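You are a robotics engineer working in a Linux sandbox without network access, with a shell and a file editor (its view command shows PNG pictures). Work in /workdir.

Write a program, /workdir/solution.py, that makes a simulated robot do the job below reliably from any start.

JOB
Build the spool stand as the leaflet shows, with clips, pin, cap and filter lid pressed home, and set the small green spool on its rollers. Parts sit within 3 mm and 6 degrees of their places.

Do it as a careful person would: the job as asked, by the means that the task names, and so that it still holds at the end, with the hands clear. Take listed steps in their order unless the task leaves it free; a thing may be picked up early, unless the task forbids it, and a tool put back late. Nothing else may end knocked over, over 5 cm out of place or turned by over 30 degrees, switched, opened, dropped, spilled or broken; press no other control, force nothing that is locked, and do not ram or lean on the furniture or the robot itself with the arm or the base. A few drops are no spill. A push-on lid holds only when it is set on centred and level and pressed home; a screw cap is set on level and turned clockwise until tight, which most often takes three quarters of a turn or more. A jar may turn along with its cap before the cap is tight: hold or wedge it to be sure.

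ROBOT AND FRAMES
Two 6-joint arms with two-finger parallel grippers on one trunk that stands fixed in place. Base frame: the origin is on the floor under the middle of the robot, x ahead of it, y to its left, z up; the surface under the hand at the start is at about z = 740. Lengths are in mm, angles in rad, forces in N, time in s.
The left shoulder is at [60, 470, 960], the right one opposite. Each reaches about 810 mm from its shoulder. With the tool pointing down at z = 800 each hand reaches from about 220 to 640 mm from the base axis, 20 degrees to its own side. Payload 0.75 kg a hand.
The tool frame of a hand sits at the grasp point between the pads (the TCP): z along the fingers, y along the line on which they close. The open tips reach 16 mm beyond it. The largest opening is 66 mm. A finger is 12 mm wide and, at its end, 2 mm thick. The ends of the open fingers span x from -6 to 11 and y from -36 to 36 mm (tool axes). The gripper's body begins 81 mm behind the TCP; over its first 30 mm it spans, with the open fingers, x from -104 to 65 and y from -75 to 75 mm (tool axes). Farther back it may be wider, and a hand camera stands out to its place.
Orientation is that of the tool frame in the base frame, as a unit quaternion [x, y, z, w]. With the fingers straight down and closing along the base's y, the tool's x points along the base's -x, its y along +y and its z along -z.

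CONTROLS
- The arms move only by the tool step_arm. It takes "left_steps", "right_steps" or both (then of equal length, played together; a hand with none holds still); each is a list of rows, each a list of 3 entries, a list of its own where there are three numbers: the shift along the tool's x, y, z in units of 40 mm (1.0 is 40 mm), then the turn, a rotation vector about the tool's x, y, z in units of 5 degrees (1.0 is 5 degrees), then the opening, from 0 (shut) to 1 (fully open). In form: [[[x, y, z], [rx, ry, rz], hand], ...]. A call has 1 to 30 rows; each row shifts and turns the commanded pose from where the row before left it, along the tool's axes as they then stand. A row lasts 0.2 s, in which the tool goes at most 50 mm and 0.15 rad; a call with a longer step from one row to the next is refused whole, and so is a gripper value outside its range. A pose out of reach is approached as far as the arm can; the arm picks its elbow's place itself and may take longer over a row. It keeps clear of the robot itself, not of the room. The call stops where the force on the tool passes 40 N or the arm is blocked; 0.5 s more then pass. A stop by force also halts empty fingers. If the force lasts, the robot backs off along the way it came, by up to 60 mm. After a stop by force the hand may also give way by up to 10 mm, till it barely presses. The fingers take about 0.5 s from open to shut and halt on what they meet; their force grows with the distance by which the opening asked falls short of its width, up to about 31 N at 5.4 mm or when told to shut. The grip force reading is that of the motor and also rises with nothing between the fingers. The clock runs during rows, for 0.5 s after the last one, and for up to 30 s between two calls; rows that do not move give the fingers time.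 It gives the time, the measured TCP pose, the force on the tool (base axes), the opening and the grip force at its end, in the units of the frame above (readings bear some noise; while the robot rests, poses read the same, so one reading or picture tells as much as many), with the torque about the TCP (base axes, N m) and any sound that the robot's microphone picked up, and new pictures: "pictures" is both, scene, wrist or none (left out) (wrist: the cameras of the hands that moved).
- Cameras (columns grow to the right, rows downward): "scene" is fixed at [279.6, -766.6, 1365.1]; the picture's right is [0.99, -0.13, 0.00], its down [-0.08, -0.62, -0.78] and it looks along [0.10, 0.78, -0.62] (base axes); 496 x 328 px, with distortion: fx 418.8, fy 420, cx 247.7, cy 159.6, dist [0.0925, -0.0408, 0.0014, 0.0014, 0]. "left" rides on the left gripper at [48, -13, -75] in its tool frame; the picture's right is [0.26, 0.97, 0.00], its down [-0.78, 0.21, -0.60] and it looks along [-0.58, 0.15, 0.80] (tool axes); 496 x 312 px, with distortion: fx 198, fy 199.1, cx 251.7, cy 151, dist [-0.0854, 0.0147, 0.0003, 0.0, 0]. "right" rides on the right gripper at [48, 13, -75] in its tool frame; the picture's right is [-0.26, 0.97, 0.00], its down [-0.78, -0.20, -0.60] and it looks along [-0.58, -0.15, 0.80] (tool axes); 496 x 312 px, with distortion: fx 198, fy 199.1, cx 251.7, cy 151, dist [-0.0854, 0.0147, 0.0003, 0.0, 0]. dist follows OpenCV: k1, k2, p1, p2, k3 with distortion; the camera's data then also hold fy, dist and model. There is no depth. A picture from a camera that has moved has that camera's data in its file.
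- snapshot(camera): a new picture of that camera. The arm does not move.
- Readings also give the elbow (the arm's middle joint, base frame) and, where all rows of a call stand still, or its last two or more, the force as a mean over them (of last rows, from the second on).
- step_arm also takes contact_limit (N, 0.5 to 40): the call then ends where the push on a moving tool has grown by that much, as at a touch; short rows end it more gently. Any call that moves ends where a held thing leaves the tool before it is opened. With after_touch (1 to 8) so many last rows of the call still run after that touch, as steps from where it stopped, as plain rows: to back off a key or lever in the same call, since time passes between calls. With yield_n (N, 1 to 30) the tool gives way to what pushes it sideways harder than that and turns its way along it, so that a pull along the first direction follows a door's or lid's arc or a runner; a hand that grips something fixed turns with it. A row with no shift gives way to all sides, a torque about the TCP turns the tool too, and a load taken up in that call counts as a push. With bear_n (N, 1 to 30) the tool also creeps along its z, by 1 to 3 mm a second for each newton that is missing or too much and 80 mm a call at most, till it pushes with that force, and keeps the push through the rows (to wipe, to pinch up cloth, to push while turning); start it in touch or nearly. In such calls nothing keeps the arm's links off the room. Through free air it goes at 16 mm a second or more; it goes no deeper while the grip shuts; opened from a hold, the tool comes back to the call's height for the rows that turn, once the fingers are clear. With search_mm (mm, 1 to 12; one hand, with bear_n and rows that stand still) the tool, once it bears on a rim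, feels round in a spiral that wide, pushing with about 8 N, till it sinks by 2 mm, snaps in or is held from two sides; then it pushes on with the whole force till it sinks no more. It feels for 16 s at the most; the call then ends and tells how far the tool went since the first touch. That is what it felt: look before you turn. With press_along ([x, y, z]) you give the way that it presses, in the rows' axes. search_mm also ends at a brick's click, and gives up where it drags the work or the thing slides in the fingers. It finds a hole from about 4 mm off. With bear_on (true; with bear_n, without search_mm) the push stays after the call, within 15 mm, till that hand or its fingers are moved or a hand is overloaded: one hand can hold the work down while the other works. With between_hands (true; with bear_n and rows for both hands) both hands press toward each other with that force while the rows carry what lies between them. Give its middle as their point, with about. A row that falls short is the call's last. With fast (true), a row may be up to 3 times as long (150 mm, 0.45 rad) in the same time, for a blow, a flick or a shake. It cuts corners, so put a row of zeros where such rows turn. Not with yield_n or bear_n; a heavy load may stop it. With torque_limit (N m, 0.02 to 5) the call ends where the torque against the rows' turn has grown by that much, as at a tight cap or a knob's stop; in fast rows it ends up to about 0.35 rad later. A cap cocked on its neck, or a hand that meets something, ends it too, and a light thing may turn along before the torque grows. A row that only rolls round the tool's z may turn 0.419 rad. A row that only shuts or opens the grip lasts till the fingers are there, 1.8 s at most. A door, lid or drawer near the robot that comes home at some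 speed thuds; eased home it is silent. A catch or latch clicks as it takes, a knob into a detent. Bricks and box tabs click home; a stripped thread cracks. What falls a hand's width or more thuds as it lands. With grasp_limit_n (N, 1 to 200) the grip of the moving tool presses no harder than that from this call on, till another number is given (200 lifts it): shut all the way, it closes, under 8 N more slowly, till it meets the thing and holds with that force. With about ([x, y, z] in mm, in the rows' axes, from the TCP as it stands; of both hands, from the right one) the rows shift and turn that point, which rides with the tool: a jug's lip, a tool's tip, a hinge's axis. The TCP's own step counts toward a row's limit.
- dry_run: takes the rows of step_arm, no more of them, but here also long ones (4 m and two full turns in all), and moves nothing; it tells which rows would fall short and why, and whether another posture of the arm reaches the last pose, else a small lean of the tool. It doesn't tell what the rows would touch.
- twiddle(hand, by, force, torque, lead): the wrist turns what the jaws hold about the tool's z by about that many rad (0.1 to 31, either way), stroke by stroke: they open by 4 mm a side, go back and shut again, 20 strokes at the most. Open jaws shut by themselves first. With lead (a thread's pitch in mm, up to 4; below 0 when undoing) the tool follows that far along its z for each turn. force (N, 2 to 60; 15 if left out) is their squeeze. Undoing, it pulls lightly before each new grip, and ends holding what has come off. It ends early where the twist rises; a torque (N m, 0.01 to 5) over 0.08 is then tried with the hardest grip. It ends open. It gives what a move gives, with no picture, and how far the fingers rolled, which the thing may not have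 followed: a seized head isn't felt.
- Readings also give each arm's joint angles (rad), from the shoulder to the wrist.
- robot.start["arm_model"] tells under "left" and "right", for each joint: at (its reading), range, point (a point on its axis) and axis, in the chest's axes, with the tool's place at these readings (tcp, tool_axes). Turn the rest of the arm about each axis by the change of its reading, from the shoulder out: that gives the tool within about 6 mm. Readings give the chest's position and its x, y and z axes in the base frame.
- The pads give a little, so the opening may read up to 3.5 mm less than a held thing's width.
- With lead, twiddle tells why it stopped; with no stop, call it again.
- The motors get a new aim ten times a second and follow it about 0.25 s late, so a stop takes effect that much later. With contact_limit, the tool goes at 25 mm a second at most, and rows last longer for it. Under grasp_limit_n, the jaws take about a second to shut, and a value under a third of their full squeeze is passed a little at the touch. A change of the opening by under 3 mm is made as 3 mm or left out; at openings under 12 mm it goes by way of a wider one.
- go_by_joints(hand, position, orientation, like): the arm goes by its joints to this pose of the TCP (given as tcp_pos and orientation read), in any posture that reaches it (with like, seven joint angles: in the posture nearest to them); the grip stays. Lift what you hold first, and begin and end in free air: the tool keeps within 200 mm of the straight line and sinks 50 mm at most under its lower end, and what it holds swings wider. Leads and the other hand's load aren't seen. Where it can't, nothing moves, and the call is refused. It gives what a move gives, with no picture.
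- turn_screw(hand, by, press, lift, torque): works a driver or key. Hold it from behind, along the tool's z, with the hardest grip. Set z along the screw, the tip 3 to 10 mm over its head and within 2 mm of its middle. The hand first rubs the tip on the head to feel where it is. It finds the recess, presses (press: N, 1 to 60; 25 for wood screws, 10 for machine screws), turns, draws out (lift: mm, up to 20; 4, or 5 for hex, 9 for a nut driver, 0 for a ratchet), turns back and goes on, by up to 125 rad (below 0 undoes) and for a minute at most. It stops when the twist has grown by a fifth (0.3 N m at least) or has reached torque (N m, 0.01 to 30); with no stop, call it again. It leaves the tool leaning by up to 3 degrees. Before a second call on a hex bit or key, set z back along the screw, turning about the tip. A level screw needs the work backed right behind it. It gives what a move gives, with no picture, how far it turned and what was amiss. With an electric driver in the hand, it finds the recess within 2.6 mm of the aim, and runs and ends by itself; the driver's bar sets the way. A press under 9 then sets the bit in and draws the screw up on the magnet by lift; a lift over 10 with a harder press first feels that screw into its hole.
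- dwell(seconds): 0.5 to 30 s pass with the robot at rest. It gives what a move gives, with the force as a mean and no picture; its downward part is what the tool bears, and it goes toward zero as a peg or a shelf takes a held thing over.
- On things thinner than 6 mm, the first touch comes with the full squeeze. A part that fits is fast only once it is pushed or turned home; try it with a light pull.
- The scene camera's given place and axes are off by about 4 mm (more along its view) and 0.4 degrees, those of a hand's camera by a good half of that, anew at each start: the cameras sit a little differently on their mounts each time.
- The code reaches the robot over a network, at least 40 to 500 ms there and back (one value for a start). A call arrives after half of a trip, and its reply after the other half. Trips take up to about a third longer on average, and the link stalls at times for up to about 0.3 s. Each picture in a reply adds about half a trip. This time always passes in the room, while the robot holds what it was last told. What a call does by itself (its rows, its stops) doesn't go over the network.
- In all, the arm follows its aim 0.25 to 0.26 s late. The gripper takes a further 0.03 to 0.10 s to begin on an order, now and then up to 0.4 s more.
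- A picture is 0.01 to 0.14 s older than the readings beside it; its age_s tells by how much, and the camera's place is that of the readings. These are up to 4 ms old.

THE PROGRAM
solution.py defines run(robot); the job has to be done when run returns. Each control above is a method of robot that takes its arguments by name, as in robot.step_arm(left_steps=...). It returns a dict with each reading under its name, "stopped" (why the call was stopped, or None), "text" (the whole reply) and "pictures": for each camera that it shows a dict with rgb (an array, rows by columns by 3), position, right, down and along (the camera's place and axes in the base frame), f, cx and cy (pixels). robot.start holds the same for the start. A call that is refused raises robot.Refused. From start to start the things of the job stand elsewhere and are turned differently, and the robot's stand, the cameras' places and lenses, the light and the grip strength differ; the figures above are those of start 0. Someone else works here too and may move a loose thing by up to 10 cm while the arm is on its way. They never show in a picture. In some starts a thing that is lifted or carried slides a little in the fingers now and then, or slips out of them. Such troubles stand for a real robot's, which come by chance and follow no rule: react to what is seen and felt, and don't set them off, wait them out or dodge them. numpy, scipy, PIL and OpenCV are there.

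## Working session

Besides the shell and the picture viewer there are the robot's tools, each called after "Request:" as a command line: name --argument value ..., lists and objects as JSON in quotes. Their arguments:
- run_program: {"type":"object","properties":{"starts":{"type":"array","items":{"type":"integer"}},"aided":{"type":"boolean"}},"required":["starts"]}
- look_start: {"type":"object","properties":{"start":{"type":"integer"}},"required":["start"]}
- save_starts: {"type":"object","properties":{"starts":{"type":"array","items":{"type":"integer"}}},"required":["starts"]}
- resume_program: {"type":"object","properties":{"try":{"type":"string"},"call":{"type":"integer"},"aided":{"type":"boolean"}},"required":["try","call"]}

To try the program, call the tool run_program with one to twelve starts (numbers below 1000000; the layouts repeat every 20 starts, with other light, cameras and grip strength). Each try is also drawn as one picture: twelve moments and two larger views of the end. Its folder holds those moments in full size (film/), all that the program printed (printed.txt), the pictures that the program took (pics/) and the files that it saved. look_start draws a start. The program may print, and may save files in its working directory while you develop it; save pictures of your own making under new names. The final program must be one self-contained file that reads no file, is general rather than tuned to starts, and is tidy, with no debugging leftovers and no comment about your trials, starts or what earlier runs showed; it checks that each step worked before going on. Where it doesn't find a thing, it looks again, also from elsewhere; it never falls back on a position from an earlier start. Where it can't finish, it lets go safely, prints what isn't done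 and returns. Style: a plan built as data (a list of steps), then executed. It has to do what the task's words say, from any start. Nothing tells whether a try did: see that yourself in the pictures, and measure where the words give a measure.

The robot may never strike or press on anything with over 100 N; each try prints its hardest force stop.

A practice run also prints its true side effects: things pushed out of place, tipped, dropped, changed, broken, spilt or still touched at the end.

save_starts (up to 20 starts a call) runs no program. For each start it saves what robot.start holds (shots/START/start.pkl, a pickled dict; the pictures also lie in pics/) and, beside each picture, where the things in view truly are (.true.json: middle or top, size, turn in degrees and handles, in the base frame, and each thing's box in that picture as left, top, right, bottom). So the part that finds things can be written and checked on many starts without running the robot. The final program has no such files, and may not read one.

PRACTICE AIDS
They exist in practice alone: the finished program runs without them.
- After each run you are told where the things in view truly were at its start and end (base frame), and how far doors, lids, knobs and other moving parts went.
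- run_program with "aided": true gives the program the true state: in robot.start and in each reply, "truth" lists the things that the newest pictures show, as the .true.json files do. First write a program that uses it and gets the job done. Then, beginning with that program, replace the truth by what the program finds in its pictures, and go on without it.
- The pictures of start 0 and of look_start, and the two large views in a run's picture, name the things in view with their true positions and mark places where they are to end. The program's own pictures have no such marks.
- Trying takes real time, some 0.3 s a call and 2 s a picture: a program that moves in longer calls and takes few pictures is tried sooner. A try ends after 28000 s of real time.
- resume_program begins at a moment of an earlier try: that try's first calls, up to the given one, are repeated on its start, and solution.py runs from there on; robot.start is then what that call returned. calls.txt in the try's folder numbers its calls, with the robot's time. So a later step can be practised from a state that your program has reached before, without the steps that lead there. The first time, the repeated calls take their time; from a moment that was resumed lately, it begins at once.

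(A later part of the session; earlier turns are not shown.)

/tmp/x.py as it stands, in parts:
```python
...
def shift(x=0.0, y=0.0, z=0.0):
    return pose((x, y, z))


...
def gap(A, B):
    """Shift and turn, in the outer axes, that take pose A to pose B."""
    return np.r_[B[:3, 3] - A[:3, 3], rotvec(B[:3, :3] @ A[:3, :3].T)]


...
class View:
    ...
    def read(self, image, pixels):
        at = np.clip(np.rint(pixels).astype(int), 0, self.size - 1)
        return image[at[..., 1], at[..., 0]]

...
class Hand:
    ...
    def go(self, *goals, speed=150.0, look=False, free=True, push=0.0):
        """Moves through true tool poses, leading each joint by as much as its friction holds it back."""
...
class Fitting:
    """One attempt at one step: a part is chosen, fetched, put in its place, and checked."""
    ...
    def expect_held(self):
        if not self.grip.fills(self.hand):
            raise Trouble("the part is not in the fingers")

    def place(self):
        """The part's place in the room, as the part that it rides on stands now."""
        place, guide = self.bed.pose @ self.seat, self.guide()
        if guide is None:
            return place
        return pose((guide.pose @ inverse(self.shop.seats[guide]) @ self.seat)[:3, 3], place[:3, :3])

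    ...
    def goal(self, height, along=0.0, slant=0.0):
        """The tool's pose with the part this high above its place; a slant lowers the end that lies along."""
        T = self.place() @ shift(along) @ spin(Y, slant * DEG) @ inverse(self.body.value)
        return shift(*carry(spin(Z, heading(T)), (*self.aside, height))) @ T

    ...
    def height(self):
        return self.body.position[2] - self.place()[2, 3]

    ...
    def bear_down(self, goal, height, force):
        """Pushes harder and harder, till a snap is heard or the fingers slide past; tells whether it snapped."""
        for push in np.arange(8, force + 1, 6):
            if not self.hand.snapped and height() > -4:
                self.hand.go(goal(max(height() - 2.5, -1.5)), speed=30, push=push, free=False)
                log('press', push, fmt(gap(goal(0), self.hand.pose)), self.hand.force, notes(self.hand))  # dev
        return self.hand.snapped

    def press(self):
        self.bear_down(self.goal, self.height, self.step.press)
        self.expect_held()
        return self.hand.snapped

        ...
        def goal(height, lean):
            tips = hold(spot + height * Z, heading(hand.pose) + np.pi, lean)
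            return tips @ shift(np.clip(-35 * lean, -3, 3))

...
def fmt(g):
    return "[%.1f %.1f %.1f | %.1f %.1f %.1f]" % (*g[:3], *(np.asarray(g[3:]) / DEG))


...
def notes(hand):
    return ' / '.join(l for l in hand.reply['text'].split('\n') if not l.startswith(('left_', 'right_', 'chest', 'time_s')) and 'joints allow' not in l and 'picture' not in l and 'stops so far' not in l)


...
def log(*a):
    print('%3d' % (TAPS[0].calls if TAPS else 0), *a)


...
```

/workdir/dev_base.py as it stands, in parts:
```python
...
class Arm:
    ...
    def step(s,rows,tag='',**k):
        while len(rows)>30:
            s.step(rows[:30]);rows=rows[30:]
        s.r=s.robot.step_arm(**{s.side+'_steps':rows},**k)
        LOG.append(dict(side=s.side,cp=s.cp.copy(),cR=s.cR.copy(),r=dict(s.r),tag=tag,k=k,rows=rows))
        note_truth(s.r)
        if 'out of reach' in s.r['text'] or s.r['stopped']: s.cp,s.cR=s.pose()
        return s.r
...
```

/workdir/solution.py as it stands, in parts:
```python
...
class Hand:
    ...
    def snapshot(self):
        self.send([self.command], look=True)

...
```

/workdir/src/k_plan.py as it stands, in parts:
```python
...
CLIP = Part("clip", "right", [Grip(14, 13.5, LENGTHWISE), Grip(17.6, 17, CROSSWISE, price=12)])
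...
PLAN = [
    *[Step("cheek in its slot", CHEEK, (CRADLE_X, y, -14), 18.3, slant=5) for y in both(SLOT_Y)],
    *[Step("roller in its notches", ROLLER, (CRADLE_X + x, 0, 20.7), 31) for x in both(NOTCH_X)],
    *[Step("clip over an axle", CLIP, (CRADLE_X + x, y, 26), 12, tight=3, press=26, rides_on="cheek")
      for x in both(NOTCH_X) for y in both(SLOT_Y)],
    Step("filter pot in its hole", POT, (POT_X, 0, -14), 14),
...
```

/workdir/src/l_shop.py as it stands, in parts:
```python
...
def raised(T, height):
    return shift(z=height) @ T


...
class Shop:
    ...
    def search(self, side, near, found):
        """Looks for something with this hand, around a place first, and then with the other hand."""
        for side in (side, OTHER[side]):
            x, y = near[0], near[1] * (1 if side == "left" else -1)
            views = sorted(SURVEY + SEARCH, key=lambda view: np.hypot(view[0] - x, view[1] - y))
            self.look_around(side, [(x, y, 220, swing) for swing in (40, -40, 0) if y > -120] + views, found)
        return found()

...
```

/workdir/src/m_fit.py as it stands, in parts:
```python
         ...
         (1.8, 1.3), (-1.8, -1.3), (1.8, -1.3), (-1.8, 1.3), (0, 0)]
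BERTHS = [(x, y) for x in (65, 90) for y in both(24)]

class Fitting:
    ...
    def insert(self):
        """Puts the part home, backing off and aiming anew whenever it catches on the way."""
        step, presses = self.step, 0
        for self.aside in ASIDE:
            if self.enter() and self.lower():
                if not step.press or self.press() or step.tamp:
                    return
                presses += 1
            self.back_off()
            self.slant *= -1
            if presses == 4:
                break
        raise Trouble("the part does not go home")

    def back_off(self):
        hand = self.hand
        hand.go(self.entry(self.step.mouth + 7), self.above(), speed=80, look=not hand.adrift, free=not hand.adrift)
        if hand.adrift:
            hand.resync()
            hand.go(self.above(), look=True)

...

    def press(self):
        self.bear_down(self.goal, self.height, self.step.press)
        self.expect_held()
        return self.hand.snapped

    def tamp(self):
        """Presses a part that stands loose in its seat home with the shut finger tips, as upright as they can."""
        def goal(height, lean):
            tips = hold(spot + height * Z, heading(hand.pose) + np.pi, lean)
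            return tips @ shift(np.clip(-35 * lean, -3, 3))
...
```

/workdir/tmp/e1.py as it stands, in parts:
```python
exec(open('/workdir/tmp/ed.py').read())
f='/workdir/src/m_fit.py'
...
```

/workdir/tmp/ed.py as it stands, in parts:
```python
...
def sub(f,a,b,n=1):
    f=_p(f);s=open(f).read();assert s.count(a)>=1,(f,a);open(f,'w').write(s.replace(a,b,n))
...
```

```bash
cd /workdir && cat src/d_shapes* src/g_belief* src/j_ground*; ls runs | tail -30; cat tmp/ed.py tmp/mont.py tmp/probe_truth.py
```

```text
# ---------------------------------------------------------------- the parts

TABLE_Z, TRAY_Z, DECK_Z = 740.0, 744.0, 760.0
CRADLE_X, SLOT_Y, POT_X, PIN_X, NOTCH_X = -47.5, 34.0, 51.5, 100.5, 38.0
FINGER_TIP = np.array([[10.4, -0.1, 15.3], [0.4, -0.1, 15.3], [10.4, 1.7, 15.3], [0.4, 1.7, 15.3]])
FINGER_WAIST = np.array([[23.5, 5.7, -44], [-21.1, 5.9, -44], [21.8, 28.6, -44], [-10, 20, -44]])
ROOT_PROFILE = (24, -43), (29, -47), (28.5, -52), (17.5, -72), (-3, -72), (-21, -55), (-20, -43)
FINGER_ROOT = np.array([[x, y, z] for x, z in ROOT_PROFILE for y in (8 + x / 7.5, 27.2)])


def rounded_plate(x, y, z, corner, **more):
    posts = [post(2 * corner, z, u * (x - corner), v * (y - corner), **more) for u in (1, -1) for v in (1, -1)]
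    return [box(both(x), both(y - corner), z, **more), box(both(x - corner), both(y), z, **more)] + posts


def make_shapes():
    """Wheels have their origin on their axis, the base on its top face, the others in the middle of their foot."""
    hole = dict(cut=True, edges="top")
    neck = (FINGER_TIP + FINGER_WAIST) / 2
    fingers = {(name, side): Shape("black", [Hull(np.vstack(ends) * (1, side, 1))])
               for name, ends in (("tip", (FINGER_TIP, neck)), ("blade", (neck, FINGER_WAIST))) for side in (1, -1)}
    return {
        **fingers,
        "base": Shape("white", rounded_plate(122.5, 50, (-20, 0), 10.5, edges="top") + [
            box((CRADLE_X - 50, CRADLE_X + 50), (y - 4.2, y + 4.2), (-14, 0), **hole) for y in both(SLOT_Y)] + [
            post(31, (-14, 0), POT_X, **hole), post(8.6, (-14, 0), PIN_X, **hole)]),
        "cheek": Shape("orange", [box(both(49.5), both(3.8), (0, 52))] + [
            box((x - 4.4, x + 4.4), both(3.8), (30.7, 52), cut=True) for x in both(NOTCH_X)]),
        "roller": Shape("purple", [shaft(22, both(25.5)), shaft(28, (25.5, 28.5)), shaft(28, (-28.5, -25.5)),
                                   shaft(8, both(40), colour="steel", edges="none")]),
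        "clip": Shape("blue", [box(both(8.8), both(7), (10, 24)), box(both(4.2), both(3.6), (0, 10), edges="none")]),
        "pot": Shape("teal", [post(30, (0, 34)), post(24, (10, 34), **hole)]),
        "wad": Shape("yellow", [post(22, (0, 30))]),
        "lid": Shape("teal", [post(36, (0, 16))]),
        "pin": Shape("steel", [post(8, (0.5, 39.2)), post(7.4, (39.2, 40), colour="black", edges="top")]),
        "holder": Shape("steel", [box(both(7), both(7), (0, 12), colour="grey"), post(8, (0, 39.2)),
                                  box(both(4.9), both(4.9), (11, 12.05), colour="black", edges="top")]),
        "pulley": Shape("red", [post(32, (0, 3.6)), post(26, (3.6, 10.4)), post(32, (10.4, 14)),
                                post(9, (0, 14), **hole)]),
        "cap": Shape("yellow", [post(16, (0, 15))]),
        "spool": Shape("green", [shaft(140, (19.5, 22.5), colour="black"), shaft(140, (-22.5, -19.5), colour="black"),
                                 shaft(128, both(19.5), edges="none")]),
    }


SHAPES = make_shapes()
SYMMETRY = {"base": 360, "cheek": 180, "roller": 180, "clip": 180, "spool": 180, "holder": 90}
# The attitudes, besides the upright one, in which a part that has fallen tends to lie.
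TOPPLED = {"cheek": [spin(X, 90 * DEG)], "spool": [spin(X, angle * DEG) for angle in (90, 70)]}


# ---------------------------------------------------------------- estimates


def spread(shift_mm, turn_degrees):
    """Standard deviations of a pose."""
    return np.r_[np.broadcast_to(shift_mm, 3), np.broadcast_to(turn_degrees, 3) * DEG]


class Belief:
    """One joint Gaussian over the errors of all estimates, six numbers each."""

    def __init__(self):
        self.members, self.cov = [], np.zeros((0, 0))

    def slot(self, member):
        start = 6 * self.members.index(member)
        return slice(start, start + 6)

    def reset(self, member, sigma):
        """Forgets what was known of a member, or takes it in."""
        if member not in self.members:
            self.members.append(member)
            self.cov = np.pad(self.cov, (0, 6))
        self.fade(member, 0.0)
        self.doubt(member, sigma)

    def fade(self, member, kept):
        self.cov[self.slot(member)] *= kept
        self.cov[:, self.slot(member)] *= kept

    def doubt(self, member, sigma):
        """Adds uncertainty, given as standard deviations or as rows of independent shifts and turns."""
        rows = np.diag(sigma) if np.ndim(sigma) == 1 else sigma
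        self.cov[self.slot(member), self.slot(member)] += rows.T @ rows

    def drop(self, member):
        kept = np.delete(np.arange(len(self.cov)), self.slot(member))
        self.cov = self.cov[np.ix_(kept, kept)]
        self.members.remove(member)

    def hand_over(self, body, carrier):
        """From now on the body moves with another carrier."""
        twists, T = self.twists(body), body.pose
        body.carrier, body.value = carrier, T if carrier is None else inverse(carrier.pose) @ T
        change = np.eye(len(self.cov))
        change[self.slot(body)] = np.linalg.solve(body.twists()[0][1], twists - self.twists(carrier))
        self.cov = change @ self.cov @ change.T

    def correct(self, step):
        for member, part in zip(self.members, step.reshape(-1, 6)):
            member.correct(part)

    def save(self):
        return list(self.members), self.cov.copy(), [member.value for member in self.members]

    def restore(self, saved):
        self.members, self.cov = list(saved[0]), saved[1].copy()
        for member, value in zip(self.members, saved[2]):
            member.value = value

    def twists(self, thing):
        """The twist of a body or hand in the base frame by each of the estimated numbers."""
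        twists = np.zeros((6, len(self.cov)))
        while thing is not None:
            for member, part in thing.twists():
                if member in self.members:
                    twists[:, self.slot(member)] += part
            thing = thing.carrier
        return twists

    def slopes(self, camera, body):
        """The twist of a body in a camera's frame by each of the estimated numbers."""
        return adjoint(inverse(camera.pose)) @ (self.twists(body) - self.twists(camera))


def adjoint(T):
    """Takes twists (shift of the origin, turn) out of the frame that T places."""
    return np.block([[T[:3, :3], skew(T[:3, 3]) @ T[:3, :3]], [np.zeros((3, 3)), T[:3, :3]]])


@dataclass(eq=False)
class Angles:
    """What has to be added to an arm's joint readings."""
    value: np.ndarray

    def correct(self, step):
        self.value = self.value + step


@dataclass(eq=False)
class Body:
    """A thing with its pose in the frame of what carries it: a hand, another body, or None for the room."""
    kind: object
    value: np.ndarray
    carrier: object = None
    sightings: int = 0

    @property
    def pose(self):
        return self.value if self.carrier is None else self.carrier.pose @ self.value

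    @property
    def position(self):
        return self.pose[:3, 3]

    @property
    def upright(self):
        return tilt(self.pose) < 45 * DEG

    @property
    def shape(self):
        return SHAPES[self.kind]

    def correct(self, step):
        self.value = nudge(self.value, step)

    def twists(self):
        return [(self, adjoint(self.pose @ pose(turn=self.value[:3, :3].T)))]


# ---------------------------------------------------------------- room on the table

CELL, MAP_CORNER, MAP_SIZE = 4.0, np.array([140.0, -340.0]), (150, 190)
BASE_RIM = np.array([[x, y] for x in np.linspace(-114, 114, 13) for y in both(50)]
                    + [[x, y] for x in both(122.5) for y in np.linspace(-42, 42, 5)])


def spots(places, points):
    """Where points of the base come to lie for each of its places (x, y, yaw)."""
    turned = np.exp(1j * places[..., 2:]) * (points[:, 0] + 1j * points[:, 1])
    return places[..., None, :2] + np.stack([turned.real, turned.imag], -1)


class Ground:
    """A map of the bare table, over which the base can slide."""

    def __init__(self):
        self.shots, self.room = [], None

    def add(self, hand, base):
        self.shots.append((hand, hand.joints, hand.view, hand.view.hidden.copy(), base and base.pose))

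    def draw(self):
        """Works out, for each cell, how far it is to anything that is not bare table."""
        cells = np.c_[np.indices(MAP_SIZE).reshape(2, -1).T * CELL + MAP_CORNER, np.full(np.prod(MAP_SIZE), TABLE_Z)]
        bare = np.zeros(len(cells), bool)
        for hand, joints, view, hidden, base in self.shots:
            seen = carry(inverse(tool_pose(hand.side, joints + hand.offsets.value) @ hand.camera.value), cells)
            pixels = view.project(seen)
            near = (seen[:, 2] > 20) & (np.linalg.norm(seen, axis=1) < 480)
            bare |= near & view.shows(pixels) & (view.read(view.labels * (1 - hidden), pixels) == COLOUR["wood"])
            if base is not None:
                bare |= (np.abs(carry(inverse(base), cells)[:, :2]) < (126, 54)).all(1)
        self.room = CELL * (ndimage.distance_transform_edt(ndimage.binary_closing(bare.reshape(MAP_SIZE), iterations=2))
                            - 0.5)

    def room_at(self, points):
        return ndimage.map_coordinates(self.room, np.moveaxis((points - MAP_CORNER) / CELL, -1, 0), order=1)

    def route(self, start, drawback):
        """Places (x, y, yaw) along which the base slides to where the drawback is least."""
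        strides, counts = np.array([8, 8, 5 * DEG]), np.array([26, 26, 56])
        places = start + strides * (np.moveaxis(np.indices(2 * counts + 1), 0, -1) - counts)
        middle = self.room_at(places[..., :2]) > 40
        room = np.full(middle.shape, -1.0)
        room[middle] = self.room_at(spots(places[middle], BASE_RIM)).min(-1)
        away = np.abs((places - start) / strides).max(-1)
        open_ = room > np.where(away < 4, min(room[tuple(counts)] - 1, 4), 4)
        toll = 1 + np.clip(16 - room, 0, None) ** 2 / 20 + np.clip(places[..., 0] - 380, 0, None) / 60
        index = np.arange(room.size).reshape(room.shape)
        ends = np.hstack([np.stack([np.delete(index, k, axis).ravel() for k in (0, -1)]) for axis in range(3)])
        ends = ends[:, open_.ravel()[ends].all(0)]
        cost, before = dijkstra(sparse.csr_matrix((toll.ravel()[ends].mean(0), ends), (room.size,) * 2), False,
                                index[tuple(counts)], return_predecessors=True)
        places, reached = places.reshape(-1, 3), np.flatnonzero(np.isfinite(cost))
        tight = np.clip(12 - room.ravel()[reached], 0, None)
        nodes = [reached[(drawback(places[reached]) + 0.6 * tight + 0.02 * cost[reached]).argmin()]]
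        while before[nodes[-1]] >= 0:
            nodes.append(before[nodes[-1]])
        return ndimage.uniform_filter1d(np.pad(places[nodes[::-1]], ((1, 1), (0, 0)), "edge"), 3, 0, mode="nearest")


047_start445
047_start446
047_start447
048_start400
048_start401
048_start402
048_start405
048_start408
048_start409
049_start448
049_start449
049_start450
049_start451
049_start452
049_start453
049_start454
049_start455
049_start456
049_start457
049_start458
049_start459
050_start448
050_start454
050_start459
051_start454
052_start448
tmp_start
tmp_start25
tmp_start29
tmp_start31
def _p(f): return f if '/' in f else '/workdir/src/'+f+'.py'
def sub(f,a,b,n=1):
    f=_p(f);s=open(f).read();assert s.count(a)>=1,(f,a);open(f,'w').write(s.replace(a,b,n))
def between(f,a,b,new):
    f=_p(f);s=open(f).read();i=s.index(a);j=s.index(b,i+1) if b else len(s);open(f,'w').write(s[:i]+new+s[j:])
import sys,glob,cv2,numpy as np
# mont.py RUN from to [cols] [x0 y0 x1 y1 scale]
run,a,b=sys.argv[1],int(sys.argv[2]),int(sys.argv[3]);cols=int(sys.argv[4]) if len(sys.argv)>4 else 4
box=list(map(float,sys.argv[5:10])) if len(sys.argv)>5 else (0,0,496,312,.75)
fs=[f for f in sorted(glob.glob(f'/workdir/runs/{run}/pics/*.png')) if a<=int(f.split('/')[-1][:3])<=b and 'scene' not in f]
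ims=[]
for f in fs:
    im=cv2.imread(f)[::-1,::-1][int(box[1]):int(box[3]),int(box[0]):int(box[2])].copy()
    im=cv2.resize(im,None,fx=box[4],fy=box[4],interpolation=cv2.INTER_AREA if box[4]<1 else cv2.INTER_CUBIC);cv2.putText(im,f.split('/')[-1][:5],(4,14),0,.5,(0,255,255),1);ims.append(im)
while len(ims)%cols: ims.append(np.zeros_like(ims[0]))
cv2.imwrite('/workdir/tmp/o.png',np.vstack([np.hstack(ims[i:i+cols]) for i in range(0,len(ims),cols)]));print(len(fs))
import numpy as np
def run(robot):
    seen={}
    for r in [robot.start, robot.snapshot(camera='right'), robot.snapshot(camera='left'), robot.snapshot(camera='scene')]:
        for t in r.get('truth') or []: seen[(t['name'],tuple(t['centre']))]=t
    s=robot.start
    for side in ('left','right'): print(side,s[side+'_tcp_pos'],s[side+'_orientation'],s[side+'_opening'],s[side+'_contact_force'])
    for t in seen.values():
        if any(k in t['name'] for k in WANT): print(t['name'],t['centre'],t['yaw'],t['tilt'])
    print([l for l in s['text'].split('\n') if not l.startswith(('left_','right_','chest'))][:6])
WANT=('clip','base','cheek','roller','green')
```

```bash
cd /workdir && sed -n 155,185p runs/049_start448/calls.txt | cut -c1-260; cat runs/049_start448/printed.txt | head -30; ls runs/049_start448; cat dev/harness.py | head -80; cat build.sh
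```

```text
155 378.1 s step_arm
156 379.4 s step_arm
157 380.6 s step_arm
158 381.9 s step_arm
159 383.9 s step_arm
160 386.1 s step_arm
161 387.9 s step_arm
162 389.4 s step_arm
163 391.0 s step_arm
164 394.8 s step_arm
165 397.2 s step_arm
166 398.7 s step_arm
167 400.0 s step_arm
168 401.5 s step_arm
169 403.3 s step_arm
170 408.4 s step_arm
171 412.6 s step_arm
172 414.6 s step_arm
173 415.9 s step_arm
174 417.1 s step_arm
175 418.4 s step_arm
176 419.6 s step_arm
177 420.9 s step_arm
178 423.4 s step_arm
179 425.1 s step_arm
180 430.8 s step_arm
181 433.1 s step_arm
182 434.9 s step_arm
183 436.1 s step_arm
184 437.6 s step_arm
185 439.5 s step_arm
spool on the rollers, attempt 1: the part is not to be seen in its place
spool on the rollers, attempt 2: the part is not to be seen in its place
spool on the rollers, attempt 3: the part is not to be seen in its place
spool on the rollers, attempt 4: no hand reaches both the part and its place
Giving up: no hand reaches both the part and its place. Not done: spool on the rollers.
calls.txt
film
film.png
pics
printed.txt
solution.py


# ================================================================ DEV HARNESS
import io, pickle, time, traceback, os
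np.set_printoptions(suppress=True, precision=1, linewidth=170)


TAPS = []
REPLIES = []


class Tap:
    def __init__(self, robot, calls=0):
        self._robot, self.calls, self.pics, self.last = robot, calls, 0, robot.start
        TAPS[:] = [self]

    def __getattr__(self, name):
        f = getattr(self._robot, name)
        if name not in ("step_arm", "dwell", "go_by_joints", "snapshot", "dry_run", "twiddle"):
            return f

        def call(*a, **k):
            self.calls += 1
            r = f(*a, **k)
            self.last = r
            REPLIES.append((self.calls, name, k, r))
            self.pics += len(r.get("pictures") or {})
            return r
        return call


class Pk(pickle.Pickler):
    def persistent_id(self, o):
        if isinstance(o, Tap) or type(o).__name__ == 'NoRobot':
            return ("robot", "")
        if isinstance(o, type) and globals().get(o.__name__) is o and o.__module__ == __name__:
            return ("cls", o.__name__)
        return None


class NoRobot:
    calls = 0


def dump(obj, name):
    with open(name, "wb") as f:
        Pk(f, 4).dump(obj)


def load(name, robot=None):
    class Un(pickle.Unpickler):
        def persistent_load(self, p):
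            return (robot or NoRobot()) if p[0] == "robot" else globals()[p[1]]
    with open(name, "rb") as f:
        return Un(f).load()


def _view_state(v):
    d = dict(v.__dict__)
    d["light"] = np.float16(d["light"])
    return d


def _view_restore(v, d):
    v.__dict__.update(d)
    v.light = np.float32(v.light)


View.__getstate__, View.__setstate__ = _view_state, _view_restore
Hand.__getstate__ = lambda h: {**h.__dict__, "reply": {k: v for k, v in h.reply.items() if k != "pictures"}}


def draw(hand, sightings, scale=2, hidden=True):
    v = hand.view
    im = (np.clip(v.light, 0, 1) ** (1 / 2.4) * 255).astype(np.uint8)[..., ::-1].copy()
    im = cv2.resize(im, None, fx=scale, fy=scale, interpolation=cv2.INTER_CUBIC)
    for b, e in sightings:
        T = inverse(hand.camera.pose) @ b.pose
        px = v.project(carry(T, e.points))
        good = (np.abs(e.misses(v, T)[0]) < 1) & (e.strength > 0.1) if e.strength is not None else np.ones(len(px), bool)
#!/bin/bash
# build.sh [experiment.py | final]
cd /workdir
if [ "$1" = final ]; then cat src/[a-z]*.py | grep -v '# dev$' > solution.py
else cat src/[a-y]*.py dev/harness.py src/z_main.py $1 > solution.py; fi
python3 -c "import ast;ast.parse(open('solution.py').read())" && wc -l solution.py
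```

```bash
cd /workdir && cat > tmp/probe_truth.py <<'EOF'
import numpy as np
def run(robot):
    seen={}
    s=robot.start
    for r in [robot.start, robot.snapshot(camera='right'), robot.snapshot(camera='scene')]:
        for t in r.get('truth') or []: seen[(t['name'],tuple(t['centre']))]=t
    for side in ('right',): print(side,s[side+'_tcp_pos'],s[side+'_opening'],s[side+'_contact_force'])
    for t in seen.values():
        if any(k in t['name'] for k in WANT) and t['centre'][2]>765: print(t['name'],t['centre'],t['yaw'],t['tilt'])
    print([l for l in s['text'].split('\n') if not l.startswith(('left_','right_','chest'))][:6])
WANT=('clip','cheek','roller')
EOF
cp tmp/probe_truth.py solution.py; ls runs/049_start448/pics | sed -n 180,205p | tr '\n' ' '; head -c 600 runs/049_start448/pics/196_right.json
```

```text
253_right.png 255_right.json 255_right.png 256_right.json 256_right.png 262_right.json 262_right.png 264_right.json 264_right.png 265_right.json 265_right.png 267_right.json 267_right.png 269_right.json 269_right.png 270_right.json 270_right.png 276_right.json 276_right.png 278_right.json 278_right.png 279_right.json 279_right.png 281_right.json 281_right.png 283_right.json {"position": [314.9, 5.7, 927.8], "right": [-0.7078, 0.7061, 0.0227], "down": [0.5336, 0.5131, 0.6724], "along": [0.4631, 0.4879, -0.7399], "f": 198.0, "cx": 251.7, "cy": 151.0, "fy": 199.1, "dist": [-0.0854, 0.0147, 0.0003, 0.0, 0], "model": "radial", "age_s": 0.03}
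```

Request:
resume_program --try "049_start448" --call 174 --aided true

```text
start 448: the program ran to its end; ended at 418 s after 2 calls; force stops 0; side effects: stand clip0 is still touched; picture: runs/053_start448/film.png
truly, at the start (base frame, mm): spool stand base middle [447.0, 13.0, 750.0], turned 153.0 degrees; side cheek middle [361.0, 335.0, 770.0], turned -80.0 degrees; spool roller middle [396.0, 251.0, 758.0], turned -80.0 degrees; side cheek middle [420.0, 346.0, 770.0], turned -80.0 degrees; spool roller middle [406.0, 197.0, 758.0], turned -80.0 degrees; filter pot middle [433.0, -193.0, 761.0], turned -82.0 degrees; filter wad middle [442.0, -263.0, 759.0], turned -82.0 degrees; guide pulley middle [517.0, -253.0, 751.0], turned -82.0 degrees; small green spool middle [513.0, 309.0, 814.0], turned -80.0 degrees; axle clip middle [358.0, -198.0, 756.0], turned -82.0 degrees; axle clip middle [365.0, -253.0, 756.0], turned -82.0 degrees; axle clip middle [373.0, -307.0, 756.0], turned -82.0 degrees; axle clip middle [380.0, -362.0, 756.0], turned -82.0 degrees; filter lid middle [452.0, -337.0, 752.0], turned -82.0 degrees; pulley pin middle [507.0, -183.0, 764.0], turned -82.0 degrees; pin cap middle [527.0, -327.0, 751.0], turned -82.0 degrees
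truly, at the end (base frame, mm): spool stand base middle [407.0, -22.0, 750.0], turned -32.0 degrees; side cheek middle [349.0, -26.0, 772.0], turned -32.0 degrees; spool roller middle [334.0, 23.0, 787.0], turned -34.0 degrees; side cheek middle [386.0, 35.0, 786.0], turned 148.0 degrees; spool roller middle [399.0, -17.0, 787.0], turned 146.0 degrees; filter pot middle [433.0, -194.0, 761.0], turned -82.0 degrees; filter wad middle [442.0, -263.0, 759.0], turned -82.0 degrees; guide pulley middle [517.0, -253.0, 751.0], turned -82.0 degrees; small green spool middle [513.0, 309.0, 814.0], turned -80.0 degrees; axle clip middle [381.0, -46.0, 799.0], turned 149.0 degrees; axle clip middle [365.0, -253.0, 756.0], turned -82.0 degrees; axle clip middle [353.0, 53.0, 812.0], turned -32.0 degrees; axle clip middle [417.0, 13.0, 812.0], turned -32.0 degrees; filter lid middle [452.0, -338.0, 752.0], turned -82.0 degrees; pulley pin middle [507.0, -184.0, 764.0], turned -82.0 degrees; pin cap middle [527.0, -328.0, 751.0], turned -82.0 degrees
right [386.3, -52.8, 815.2] 13.0 [-6.1, -7.0, 9.9]
side cheek [349.0, -26.0, 772.0] -32.0 0
spool roller [334.0, 23.0, 787.0] -34.0 101
side cheek [386.0, 35.0, 786.0] 148.0 4
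spool roller [399.0, -17.0, 787.0] 146.0 79
axle clip [381.0, -46.0, 799.0] 149.0 1
axle clip [353.0, 53.0, 812.0] -32.0 4
axle clip [417.0, 13.0, 812.0] -32.0 4
['time_s: 417.1', "right joints allow a turn about the tool's z of: [1.571, -4.363]"]
```

```bash
cd /workdir && sed -n 120,172p runs/049_start448/calls.txt | awk '{printf "%s:%.1f(%s) ", $1, $2-p, substr($4,1,2); p=$2}'; echo; ls runs/049_start448/pics/*.png | sed 's/.*\///' | awk -F_ '$1>150 && $1<225{printf "%s ", $0}'
```

```text
120:309.3(st) 121:1.5(st) 122:1.5(st) 123:1.5(st) 124:1.3(st) 125:1.4(st) 126:1.7(st) 127:6.2(st) 128:2.5(st) 129:2.8(st) 130:1.5(st) 131:1.5(st) 132:1.3(st) 133:1.5(st) 134:1.7(st) 135:3.8(st) 136:2.6(st) 137:1.8(st) 138:1.3(st) 139:1.2(st) 140:1.3(st) 141:1.3(st) 142:1.4(st) 143:1.7(st) 144:4.0(st) 145:2.6(st) 146:1.6(st) 147:1.2(st) 148:1.3(st) 149:1.5(st) 150:1.9(st) 151:3.5(st) 152:2.6(st) 153:1.7(st) 154:1.3(st) 155:1.3(st) 156:1.3(st) 157:1.2(st) 158:1.3(st) 159:2.0(st) 160:2.2(st) 161:1.8(st) 162:1.5(st) 163:1.6(st) 164:3.8(st) 165:2.4(st) 166:1.5(st) 167:1.3(st) 168:1.5(st) 169:1.8(st) 170:5.1(st) 171:4.2(st) 172:2.0(st) 
151_left.png 152_left.png 160_left.png 162_right.png 163_right.png 168_right.png 170_right.png 171_right.png 179_right.png 180_right.png 181_right.png 185_right.png 187_right.png 189_right.png 196_right.png 197_right.png 200_right.png 202_right.png 203_right.png 206_right.png 208_right.png 209_right.png 218_right.png 219_right.png 220_right.png 224_right.png 
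```

Request:
resume_program --try "049_start448" --call 142 --aided true

```text
start 448: the program ran to its end; ended at 353 s after 2 calls; force stops 0; side effects: none; picture: runs/054_start448/film.png
truly, at the start (base frame, mm): spool stand base middle [447.0, 13.0, 750.0], turned 153.0 degrees; side cheek middle [361.0, 335.0, 770.0], turned -80.0 degrees; spool roller middle [396.0, 251.0, 758.0], turned -80.0 degrees; side cheek middle [420.0, 346.0, 770.0], turned -80.0 degrees; spool roller middle [406.0, 197.0, 758.0], turned -80.0 degrees; filter pot middle [433.0, -193.0, 761.0], turned -82.0 degrees; filter wad middle [442.0, -263.0, 759.0], turned -82.0 degrees; guide pulley middle [517.0, -253.0, 751.0], turned -82.0 degrees; small green spool middle [513.0, 309.0, 814.0], turned -80.0 degrees; axle clip middle [358.0, -198.0, 756.0], turned -82.0 degrees; axle clip middle [365.0, -253.0, 756.0], turned -82.0 degrees; axle clip middle [373.0, -307.0, 756.0], turned -82.0 degrees; axle clip middle [380.0, -362.0, 756.0], turned -82.0 degrees; filter lid middle [452.0, -337.0, 752.0], turned -82.0 degrees; pulley pin middle [507.0, -183.0, 764.0], turned -82.0 degrees; pin cap middle [527.0, -327.0, 751.0], turned -82.0 degrees
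truly, at the end (base frame, mm): spool stand base middle [407.0, -22.0, 750.0], turned -32.0 degrees; side cheek middle [349.0, -26.0, 772.0], turned -32.0 degrees; spool roller middle [334.0, 23.0, 780.0], turned -32.0 degrees; side cheek middle [385.0, 32.0, 772.0], turned 148.0 degrees; spool roller middle [399.0, -17.0, 780.0], turned 148.0 degrees; filter pot middle [433.0, -194.0, 761.0], turned -82.0 degrees; filter wad middle [442.0, -263.0, 759.0], turned -82.0 degrees; guide pulley middle [516.0, -253.0, 751.0], turned -82.0 degrees; small green spool middle [513.0, 309.0, 814.0], turned -80.0 degrees; axle clip middle [358.0, -199.0, 756.0], turned -82.0 degrees; axle clip middle [365.0, -253.0, 756.0], turned -82.0 degrees; axle clip middle [373.0, -308.0, 756.0], turned -82.0 degrees; axle clip middle [417.0, 12.0, 798.0], turned -32.0 degrees; filter lid middle [452.0, -337.0, 752.0], turned -82.0 degrees; pin cap middle [527.0, -327.0, 751.0], turned -82.0 degrees; spool stand parts tray middle [454.0, 297.0, 746.0], turned -80.0 degrees
right [420.5, 9.9, 817.8] 29.8 [-7.7, -7.1, -2.1]
side cheek [349.0, -26.0, 772.0] -32.0 0
spool roller [334.0, 23.0, 780.0] -32.0 90
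side cheek [385.0, 32.0, 772.0] 148.0 0
spool roller [399.0, -17.0, 780.0] 148.0 90
axle clip [417.0, 12.0, 798.0] -32.0 0
['time_s: 351.9', "right joints allow a turn about the tool's z of: [3.142, -2.793]"]
```

Request:
resume_program --try "049_start448" --call 158 --aided true

```text
start 448: the program ran to its end; ended at 383 s after 2 calls; force stops 0; side effects: stand clip2 is still touched; picture: runs/055_start448/film.png
truly, at the start (base frame, mm): spool stand base middle [447.0, 13.0, 750.0], turned 153.0 degrees; side cheek middle [361.0, 335.0, 770.0], turned -80.0 degrees; spool roller middle [396.0, 251.0, 758.0], turned -80.0 degrees; side cheek middle [420.0, 346.0, 770.0], turned -80.0 degrees; spool roller middle [406.0, 197.0, 758.0], turned -80.0 degrees; filter pot middle [433.0, -193.0, 761.0], turned -82.0 degrees; filter wad middle [442.0, -263.0, 759.0], turned -82.0 degrees; guide pulley middle [517.0, -253.0, 751.0], turned -82.0 degrees; small green spool middle [513.0, 309.0, 814.0], turned -80.0 degrees; axle clip middle [358.0, -198.0, 756.0], turned -82.0 degrees; axle clip middle [365.0, -253.0, 756.0], turned -82.0 degrees; axle clip middle [373.0, -307.0, 756.0], turned -82.0 degrees; axle clip middle [380.0, -362.0, 756.0], turned -82.0 degrees; filter lid middle [452.0, -337.0, 752.0], turned -82.0 degrees; pulley pin middle [507.0, -183.0, 764.0], turned -82.0 degrees; pin cap middle [527.0, -327.0, 751.0], turned -82.0 degrees
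truly, at the end (base frame, mm): spool stand base middle [407.0, -22.0, 750.0], turned -32.0 degrees; side cheek middle [349.0, -26.0, 772.0], turned -32.0 degrees; spool roller middle [335.0, 24.0, 780.0], turned -32.0 degrees; side cheek middle [384.0, 32.0, 772.0], turned 148.0 degrees; spool roller middle [399.0, -16.0, 780.0], turned 148.0 degrees; filter pot middle [432.0, -194.0, 761.0], turned -82.0 degrees; filter wad middle [442.0, -263.0, 759.0], turned -82.0 degrees; guide pulley middle [516.0, -253.0, 751.0], turned -82.0 degrees; small green spool middle [513.0, 309.0, 814.0], turned -80.0 degrees; axle clip middle [357.0, -199.0, 756.0], turned -82.0 degrees; axle clip middle [365.0, -254.0, 756.0], turned -82.0 degrees; axle clip middle [352.0, 52.0, 798.0], turned -32.0 degrees; axle clip middle [416.0, 12.0, 798.0], turned -32.0 degrees; filter lid middle [452.0, -338.0, 752.0], turned -82.0 degrees; pin cap middle [526.0, -328.0, 751.0], turned -82.0 degrees; spool stand parts tray middle [454.0, 297.0, 746.0], turned -80.0 degrees
right [355.2, 49.5, 819.5] 16.8 [-2.5, -4.2, 24.3]
side cheek [349.0, -25.0, 772.0] -32.0 0
spool roller [335.0, 24.0, 780.0] -32.0 90
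side cheek [385.0, 33.0, 772.0] 148.0 4
spool roller [399.0, -16.0, 780.0] 148.0 90
axle clip [352.0, 54.0, 800.0] -32.0 4
axle clip [418.0, 15.0, 798.0] -32.0 4
side cheek [349.0, -26.0, 772.0] -32.0 0
['time_s: 381.9', "right joints allow a turn about the tool's z of: [2.967, -2.967]"]
```

Request:
resume_program --try "049_start448" --call 159 --aided true

```text
start 448: the program ran to its end; ended at 385 s after 2 calls; force stops 0; side effects: stand clip2 is still touched; picture: runs/056_start448/film.png
truly, at the start (base frame, mm): spool stand base middle [447.0, 13.0, 750.0], turned 153.0 degrees; side cheek middle [361.0, 335.0, 770.0], turned -80.0 degrees; spool roller middle [396.0, 251.0, 758.0], turned -80.0 degrees; side cheek middle [420.0, 346.0, 770.0], turned -80.0 degrees; spool roller middle [406.0, 197.0, 758.0], turned -80.0 degrees; filter pot middle [433.0, -193.0, 761.0], turned -82.0 degrees; filter wad middle [442.0, -263.0, 759.0], turned -82.0 degrees; guide pulley middle [517.0, -253.0, 751.0], turned -82.0 degrees; small green spool middle [513.0, 309.0, 814.0], turned -80.0 degrees; axle clip middle [358.0, -198.0, 756.0], turned -82.0 degrees; axle clip middle [365.0, -253.0, 756.0], turned -82.0 degrees; axle clip middle [373.0, -307.0, 756.0], turned -82.0 degrees; axle clip middle [380.0, -362.0, 756.0], turned -82.0 degrees; filter lid middle [452.0, -337.0, 752.0], turned -82.0 degrees; pulley pin middle [507.0, -183.0, 764.0], turned -82.0 degrees; pin cap middle [527.0, -327.0, 751.0], turned -82.0 degrees
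truly, at the end (base frame, mm): spool stand base middle [407.0, -22.0, 750.0], turned -32.0 degrees; side cheek middle [348.0, -27.0, 772.0], turned -32.0 degrees; spool roller middle [334.0, 22.0, 801.0], turned -38.0 degrees; side cheek middle [384.0, 32.0, 812.0], turned 148.0 degrees; spool roller middle [398.0, -18.0, 801.0], turned 142.0 degrees; filter pot middle [432.0, -194.0, 761.0], turned -82.0 degrees; filter wad middle [442.0, -263.0, 759.0], turned -82.0 degrees; guide pulley middle [516.0, -253.0, 751.0], turned -82.0 degrees; small green spool middle [513.0, 309.0, 814.0], turned -80.0 degrees; axle clip middle [357.0, -199.0, 756.0], turned -82.0 degrees; axle clip middle [365.0, -254.0, 756.0], turned -82.0 degrees; axle clip middle [351.0, 51.0, 838.0], turned -32.0 degrees; axle clip middle [416.0, 11.0, 838.0], turned -32.0 degrees; filter lid middle [452.0, -338.0, 752.0], turned -82.0 degrees; pin cap middle [526.0, -328.0, 751.0], turned -82.0 degrees; spool stand parts tray middle [454.0, 297.0, 746.0], turned -80.0 degrees
right [353.8, 47.5, 857.0] 16.8 [0.8, 2.1, -6.7]
side cheek [348.0, -27.0, 772.0] -32.0 2
spool roller [334.0, 22.0, 800.0] -38.0 122
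side cheek [384.0, 32.0, 812.0] 148.0 3
spool roller [398.0, -18.0, 800.0] 142.0 58
axle clip [351.0, 51.0, 838.0] -32.0 3
axle clip [416.0, 11.0, 838.0] -32.0 3
spool roller [398.0, -18.0, 801.0] 142.0 57
spool roller [334.0, 22.0, 801.0] -38.0 122
['time_s: 383.9', "right joints allow a turn about the tool's z of: [2.967, -2.967]", 'heard: snap']
```

```bash
cd /workdir && ./build.sh final >/dev/null; python3 - <<'EOF'
import glob,re,collections
c=collections.Counter()
for f in sorted(glob.glob('runs/04[2-6]_*/printed.txt')):
    L=open(f).read().split('\n')
    cur=None;seq=[]
    def flush():
        if cur and 'clip' in cur:
            p=[l for l in seq if ' press ' in ' '+l]
            key=' '.join(re.search(r'press (\d+)',l).group(1) for l in p)
            c[key]+=1
            if len(p)>3: print(f,cur[:60]); [print('    ',l[:150]) for l in p]
    for l in L:
        if '==' in l: flush();cur=l;seq=[]
        else: seq.append(l)
    flush()
print(c)
EOF
cat dev/drop.py tmp/d1.py tmp/fl.sh; sed -n 80,200p dev/harness.py
```

```text
Counter()


_bring, COUNT = Fitting.bring, Counter()


def _dropping(self):
    COUNT[self.part.kind] += 1
    if COUNT[self.part.kind] in DROPS.get(self.part.kind, ()):
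        hand = self.hand
        a, b = raised(hand.pose, 50), self.above()
        share = np.random.default_rng(int(abs(hand.robot.start['left_tcp_pos'][0]) * 10 + self.body.position[0])).uniform(0.1, 0.7)
        hand.go(a, nudge(a, gap(a, b) * share * (1, 1, 1, 0, 0, 0)))
        hand.grip = 62; hand.send([hand.command] * 4); hand.grip = 0; hand.send([hand.command] * 5)
        log('DROPPED', self.part.kind, share)
    _bring(self)


Fitting.bring = _dropping
DROPS = {"cheek": (1,)}
PLAN[:] = [s for s in PLAN if s.part.kind in ("cheek",)]
#!/bin/bash
for d in /workdir/runs/$1_*; do echo "## $d"; grep -v '^$' $d/printed.txt | sed -n '/DROPPED/,$p' | grep -E 'DROPPED|==|attempt|found|forget|Giving|built|left |Error|line ' | cut -c1-150; done
        good = (np.abs(e.misses(v, T)[0]) < 1) & (e.strength > 0.1) if e.strength is not None else np.ones(len(px), bool)
        for p, g in zip(px, good):
            cv2.circle(im, tuple(int(a) for a in np.rint(((p + 0.5) * scale - 0.5) * 8)), 6, (0, 255, 0) if g else (0, 0, 255), -1, cv2.LINE_AA, 3)
    return im[::-1, ::-1].copy()


def overlay(sight, hand, scale=2, bodies=None):
    out = []
    sight.mask_fingers(hand)
    for b in (sight.bodies if bodies is None else bodies):
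        placed = sight.placed(hand, b)
        if carry(placed[0][1], b.shape.middle)[2] > 10:
            e = visible_edges(hand.view, placed, 0)
            if len(e.points) > 1:
                e.search(hand.view, placed[0][1], 2)
                out.append((b, e))
    return draw(hand, out, scale)


def shot(shop, hand, tag, state=False):
    if hand.view is None:
        return
    name = "v%04d_%s" % (hand.robot.calls, tag)
    cv2.imwrite(name + ".jpg", overlay(shop.sight, hand), [cv2.IMWRITE_JPEG_QUALITY, 88])
    if state:
        shots, shop.ground.shots = shop.ground.shots, []
        dump(shop, name + ".pkl")
        shop.ground.shots = shots


def fmt(g):
    return "[%.1f %.1f %.1f | %.1f %.1f %.1f]" % (*g[:3], *(np.asarray(g[3:]) / DEG))


def raw(hand, tag):
    cv2.imwrite("r%04d_%s.png" % (hand.robot.calls, tag), hand.reply["pictures"][hand.side]["rgb"][::-1, ::-1, 2::-1])


def resume(robot, path):
    robot = Tap(robot, int(''.join(c for c in os.path.basename(path) if c.isdigit())[:4]))
    return robot, load('/workdir/runs/' + path, robot)


def notes(hand):
    return ' / '.join(l for l in hand.reply['text'].split('\n') if not l.startswith(('left_', 'right_', 'chest', 'time_s')) and 'joints allow' not in l and 'picture' not in l and 'stops so far' not in l)


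LOG = []
_send = Hand.send


def _logged_send(self, commands, look=False, **options):
    ok = _send(self, commands, look, **options)
    r = self.reply
    LOG.append(dict(call=self.robot.calls, side=self.side, command=self.command, reading=self.reading, force=self.force, pose=self.pose,
                    torque=np.array(r[self.side + "_torque"]), notes=notes(self), options=options, t=r["time_s"], ok=ok, last=commands[-1]))
    return ok


Hand.send = _logged_send


def save_log():
    pickle.dump(LOG, open('log.pkl', 'wb'))
    pickle.dump([TAPS[0]._robot.start] + REPLIES, open('replies.pkl', 'wb'))


def log(*a):
    print('%3d' % (TAPS[0].calls if TAPS else 0), *a)


def finish(shop):
    save_log()
    for side in ('right', 'left'):
        pass
    print('.' + '\n' * 2500)
```

```bash
cd /workdir && ls runs | tr '\n' ' ' | cut -c1-1500; echo; ls runs/046_start424 | head -20; df -h /workdir | tail -1; du -sh runs
```

```text
002_start1 003_start0 004_start19 005_start19 006_start0 006_start1 007_start14 008_start114 008_start212 008_start317 009_start0 010_start0 011_start3 012_start2 013_start2 014_start2 015_start2 016_start2 017_start2 018_start2 019_start2 020_start2 021_start2 021_start5 022_start20 022_start21 022_start23 022_start24 022_start26 022_start27 023_start20 023_start21 023_start22 023_start23 023_start24 023_start25 023_start26 023_start27 023_start28 023_start29 023_start30 023_start31 024_start23 024_start27 025_start27 026_start20 026_start21 026_start23 026_start24 026_start26 026_start27 027_start20 027_start24 028_start22 028_start25 028_start28 028_start29 028_start30 028_start31 029_start22 029_start25 029_start28 029_start29 029_start30 029_start31 030_start22 030_start29 030_start32 030_start33 030_start34 030_start35 031_start25 031_start29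 031_start33 031_start34 032_start36 032_start37 032_start38 032_start39 032_start40 032_start41 032_start43 032_start44 032_start46 032_start47 033_start38 033_start39 033_start40 034_start44 034_start59 035_start60 035_start61 035_start62 035_start63 035_start64 035_start65 035_start66 035_start67 035_start68 035_start69 035_start70 035_start71 036_start72 036_start73 036_start74 036_start75 036_start76 036_start77 036_start78 036_start79 036_start85 036_start87 036_start88 036_start90 037_start100 037_start101 037_start102 037_start103 037_start108 037_start96 038_start400 038_start401 038_start402 038_start403 038_start404 038_s

/dev/vda        252G   12G   70G  15% /
11G	runs
```

```bash
cd /workdir && python3 - <<'EOF'
exec(open('/workdir/tmp/ed.py').read())
sub('m_fit','''BERTHS = [''','''ROCKING = [(0, 2.5), (0, -2.5), (2, 0), (-2, 0), (0, 0)]
BERTHS = [''')
sub('m_fit','''                presses += 1
            self.back_off()
''','''                presses += 1
            if step.press and self.ease():
                return
            self.back_off()
''')
sub('m_fit','''    def back_off(self):
''','''    def ease(self):
        """Takes the push off and lifts a little; tells whether the part snapped in just then, and if so sets it down again."""
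        self.hand.go(raised(self.hand.pose, 6), speed=30, free=False)
        log('ease', fmt(gap(self.place(), self.body.pose)), self.hand.force, notes(self.hand))  # dev
        if self.hand.snapped:
            self.hand.go(self.goal(-1), speed=30, free=False)
        return self.hand.snapped

    def back_off(self):
''')
sub('m_fit','''    def press(self):
        self.bear_down(self.goal, self.height, self.step.press)
        self.expect_held()
''','''    def press(self):
        """Presses the held part home. One that sticks is rocked under the push, unless it is going to be tamped."""
        if not self.bear_down(self.goal, self.height, self.step.press) and not self.step.tamp:
            low = self.goal(max(self.height() - 2.5, -1.5))
            self.hand.go(*[shift(*self.place()[:3, :2] @ sway) @ low for sway in ROCKING],
                         speed=20, push=0.75 * self.step.press, free=False)
            log('rock', fmt(gap(self.place(), self.body.pose)), self.hand.force, notes(self.hand))  # dev
        self.expect_held()
''')
EOF
cat > tmp/bias.py <<'EOF'


_goal = Fitting.goal


def _biased(self, height, along=0.0, slant=0.0):
    T = _goal(self, height, along, slant)
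    if self.part is CLIP and height < 4 and self.step.press:
        return shift(*self.place()[:3, 1] * (3.5 if len(self.shop.seats) % 2 else -3.5)) @ T
    return T


Fitting.goal = _biased
PLAN[:] = [s for s in PLAN if s.part.kind in ("cheek", "roller", "clip")]
EOF
./build.sh tmp/bias.py; cat tmp/sum.py
```

```text
2346 solution.py
import sys,glob,re
for d in sorted(glob.glob(f'/workdir/runs/{sys.argv[1]}*/')):
    L=[l.rstrip() for l in open(d+'printed.txt') if l.strip()]
    print('##',d.split('/')[-2]);cur='';out=[]
    for l in L:
        w=l.split()
        if len(w)<2 or w[1]=='found':continue
        if w[1]=='==': out.append(f"{w[0]}:{w[2]}({w[-5][0]}{w[-3]},{w[-1]})");continue
        if w[1] in('try','tamp','press','search'):
            if out: out[-1]+={'try':'t','tamp':'T','search':'s','press':'p'}[w[1]]
            if 'stopped' in l and w[1]!='search': out.append('\n   !'+l[:200]+'\n  ')
        elif w[1] in ('hover','around','shut'):
            if 'False' in l and out: out[-1]+=w[1][0].upper()
        elif w[1]=='seat':
            if ' 0.00 ' in l.split('[')[0] and out: out[-1]+='?'+''.join('01'[x!='0.00'] for x in l.split('[')[0].split()[2:])
        elif w[1]=='load':
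            v=[float(x) for x in re.findall(r'-?[\d.]+',l.split('[')[1])]
            out[-1]+='!' if w[2]=='0.00' else '.'
            if max(abs(v[0]),abs(v[2]))>3.5 or abs(v[4])>6: out[-1]+='<%.0f,%.0f,%.0f>'%(v[0],v[2],v[4])
        elif w[1]=='left':
            if 'False' in l: out[-1]+='L'
        elif w[1]=='back': out[-1]+='B%s/%s'%(w[3][:-2],w[5])
        elif 'test of put' in l or 'base unseen' in l or 'is built' in l: pass
        elif w[1] in('aim','slid','route','watch') or w[1:3]==['base','down']: pass
        elif w[1].startswith('base['): out.append('%d things\n  '%l.count('['))
        else: out.append('\n   !'+l[:150]+'\n  ')
    print('  ',re.sub(r'\n\s*\n','\n',' '.join(out)))
```

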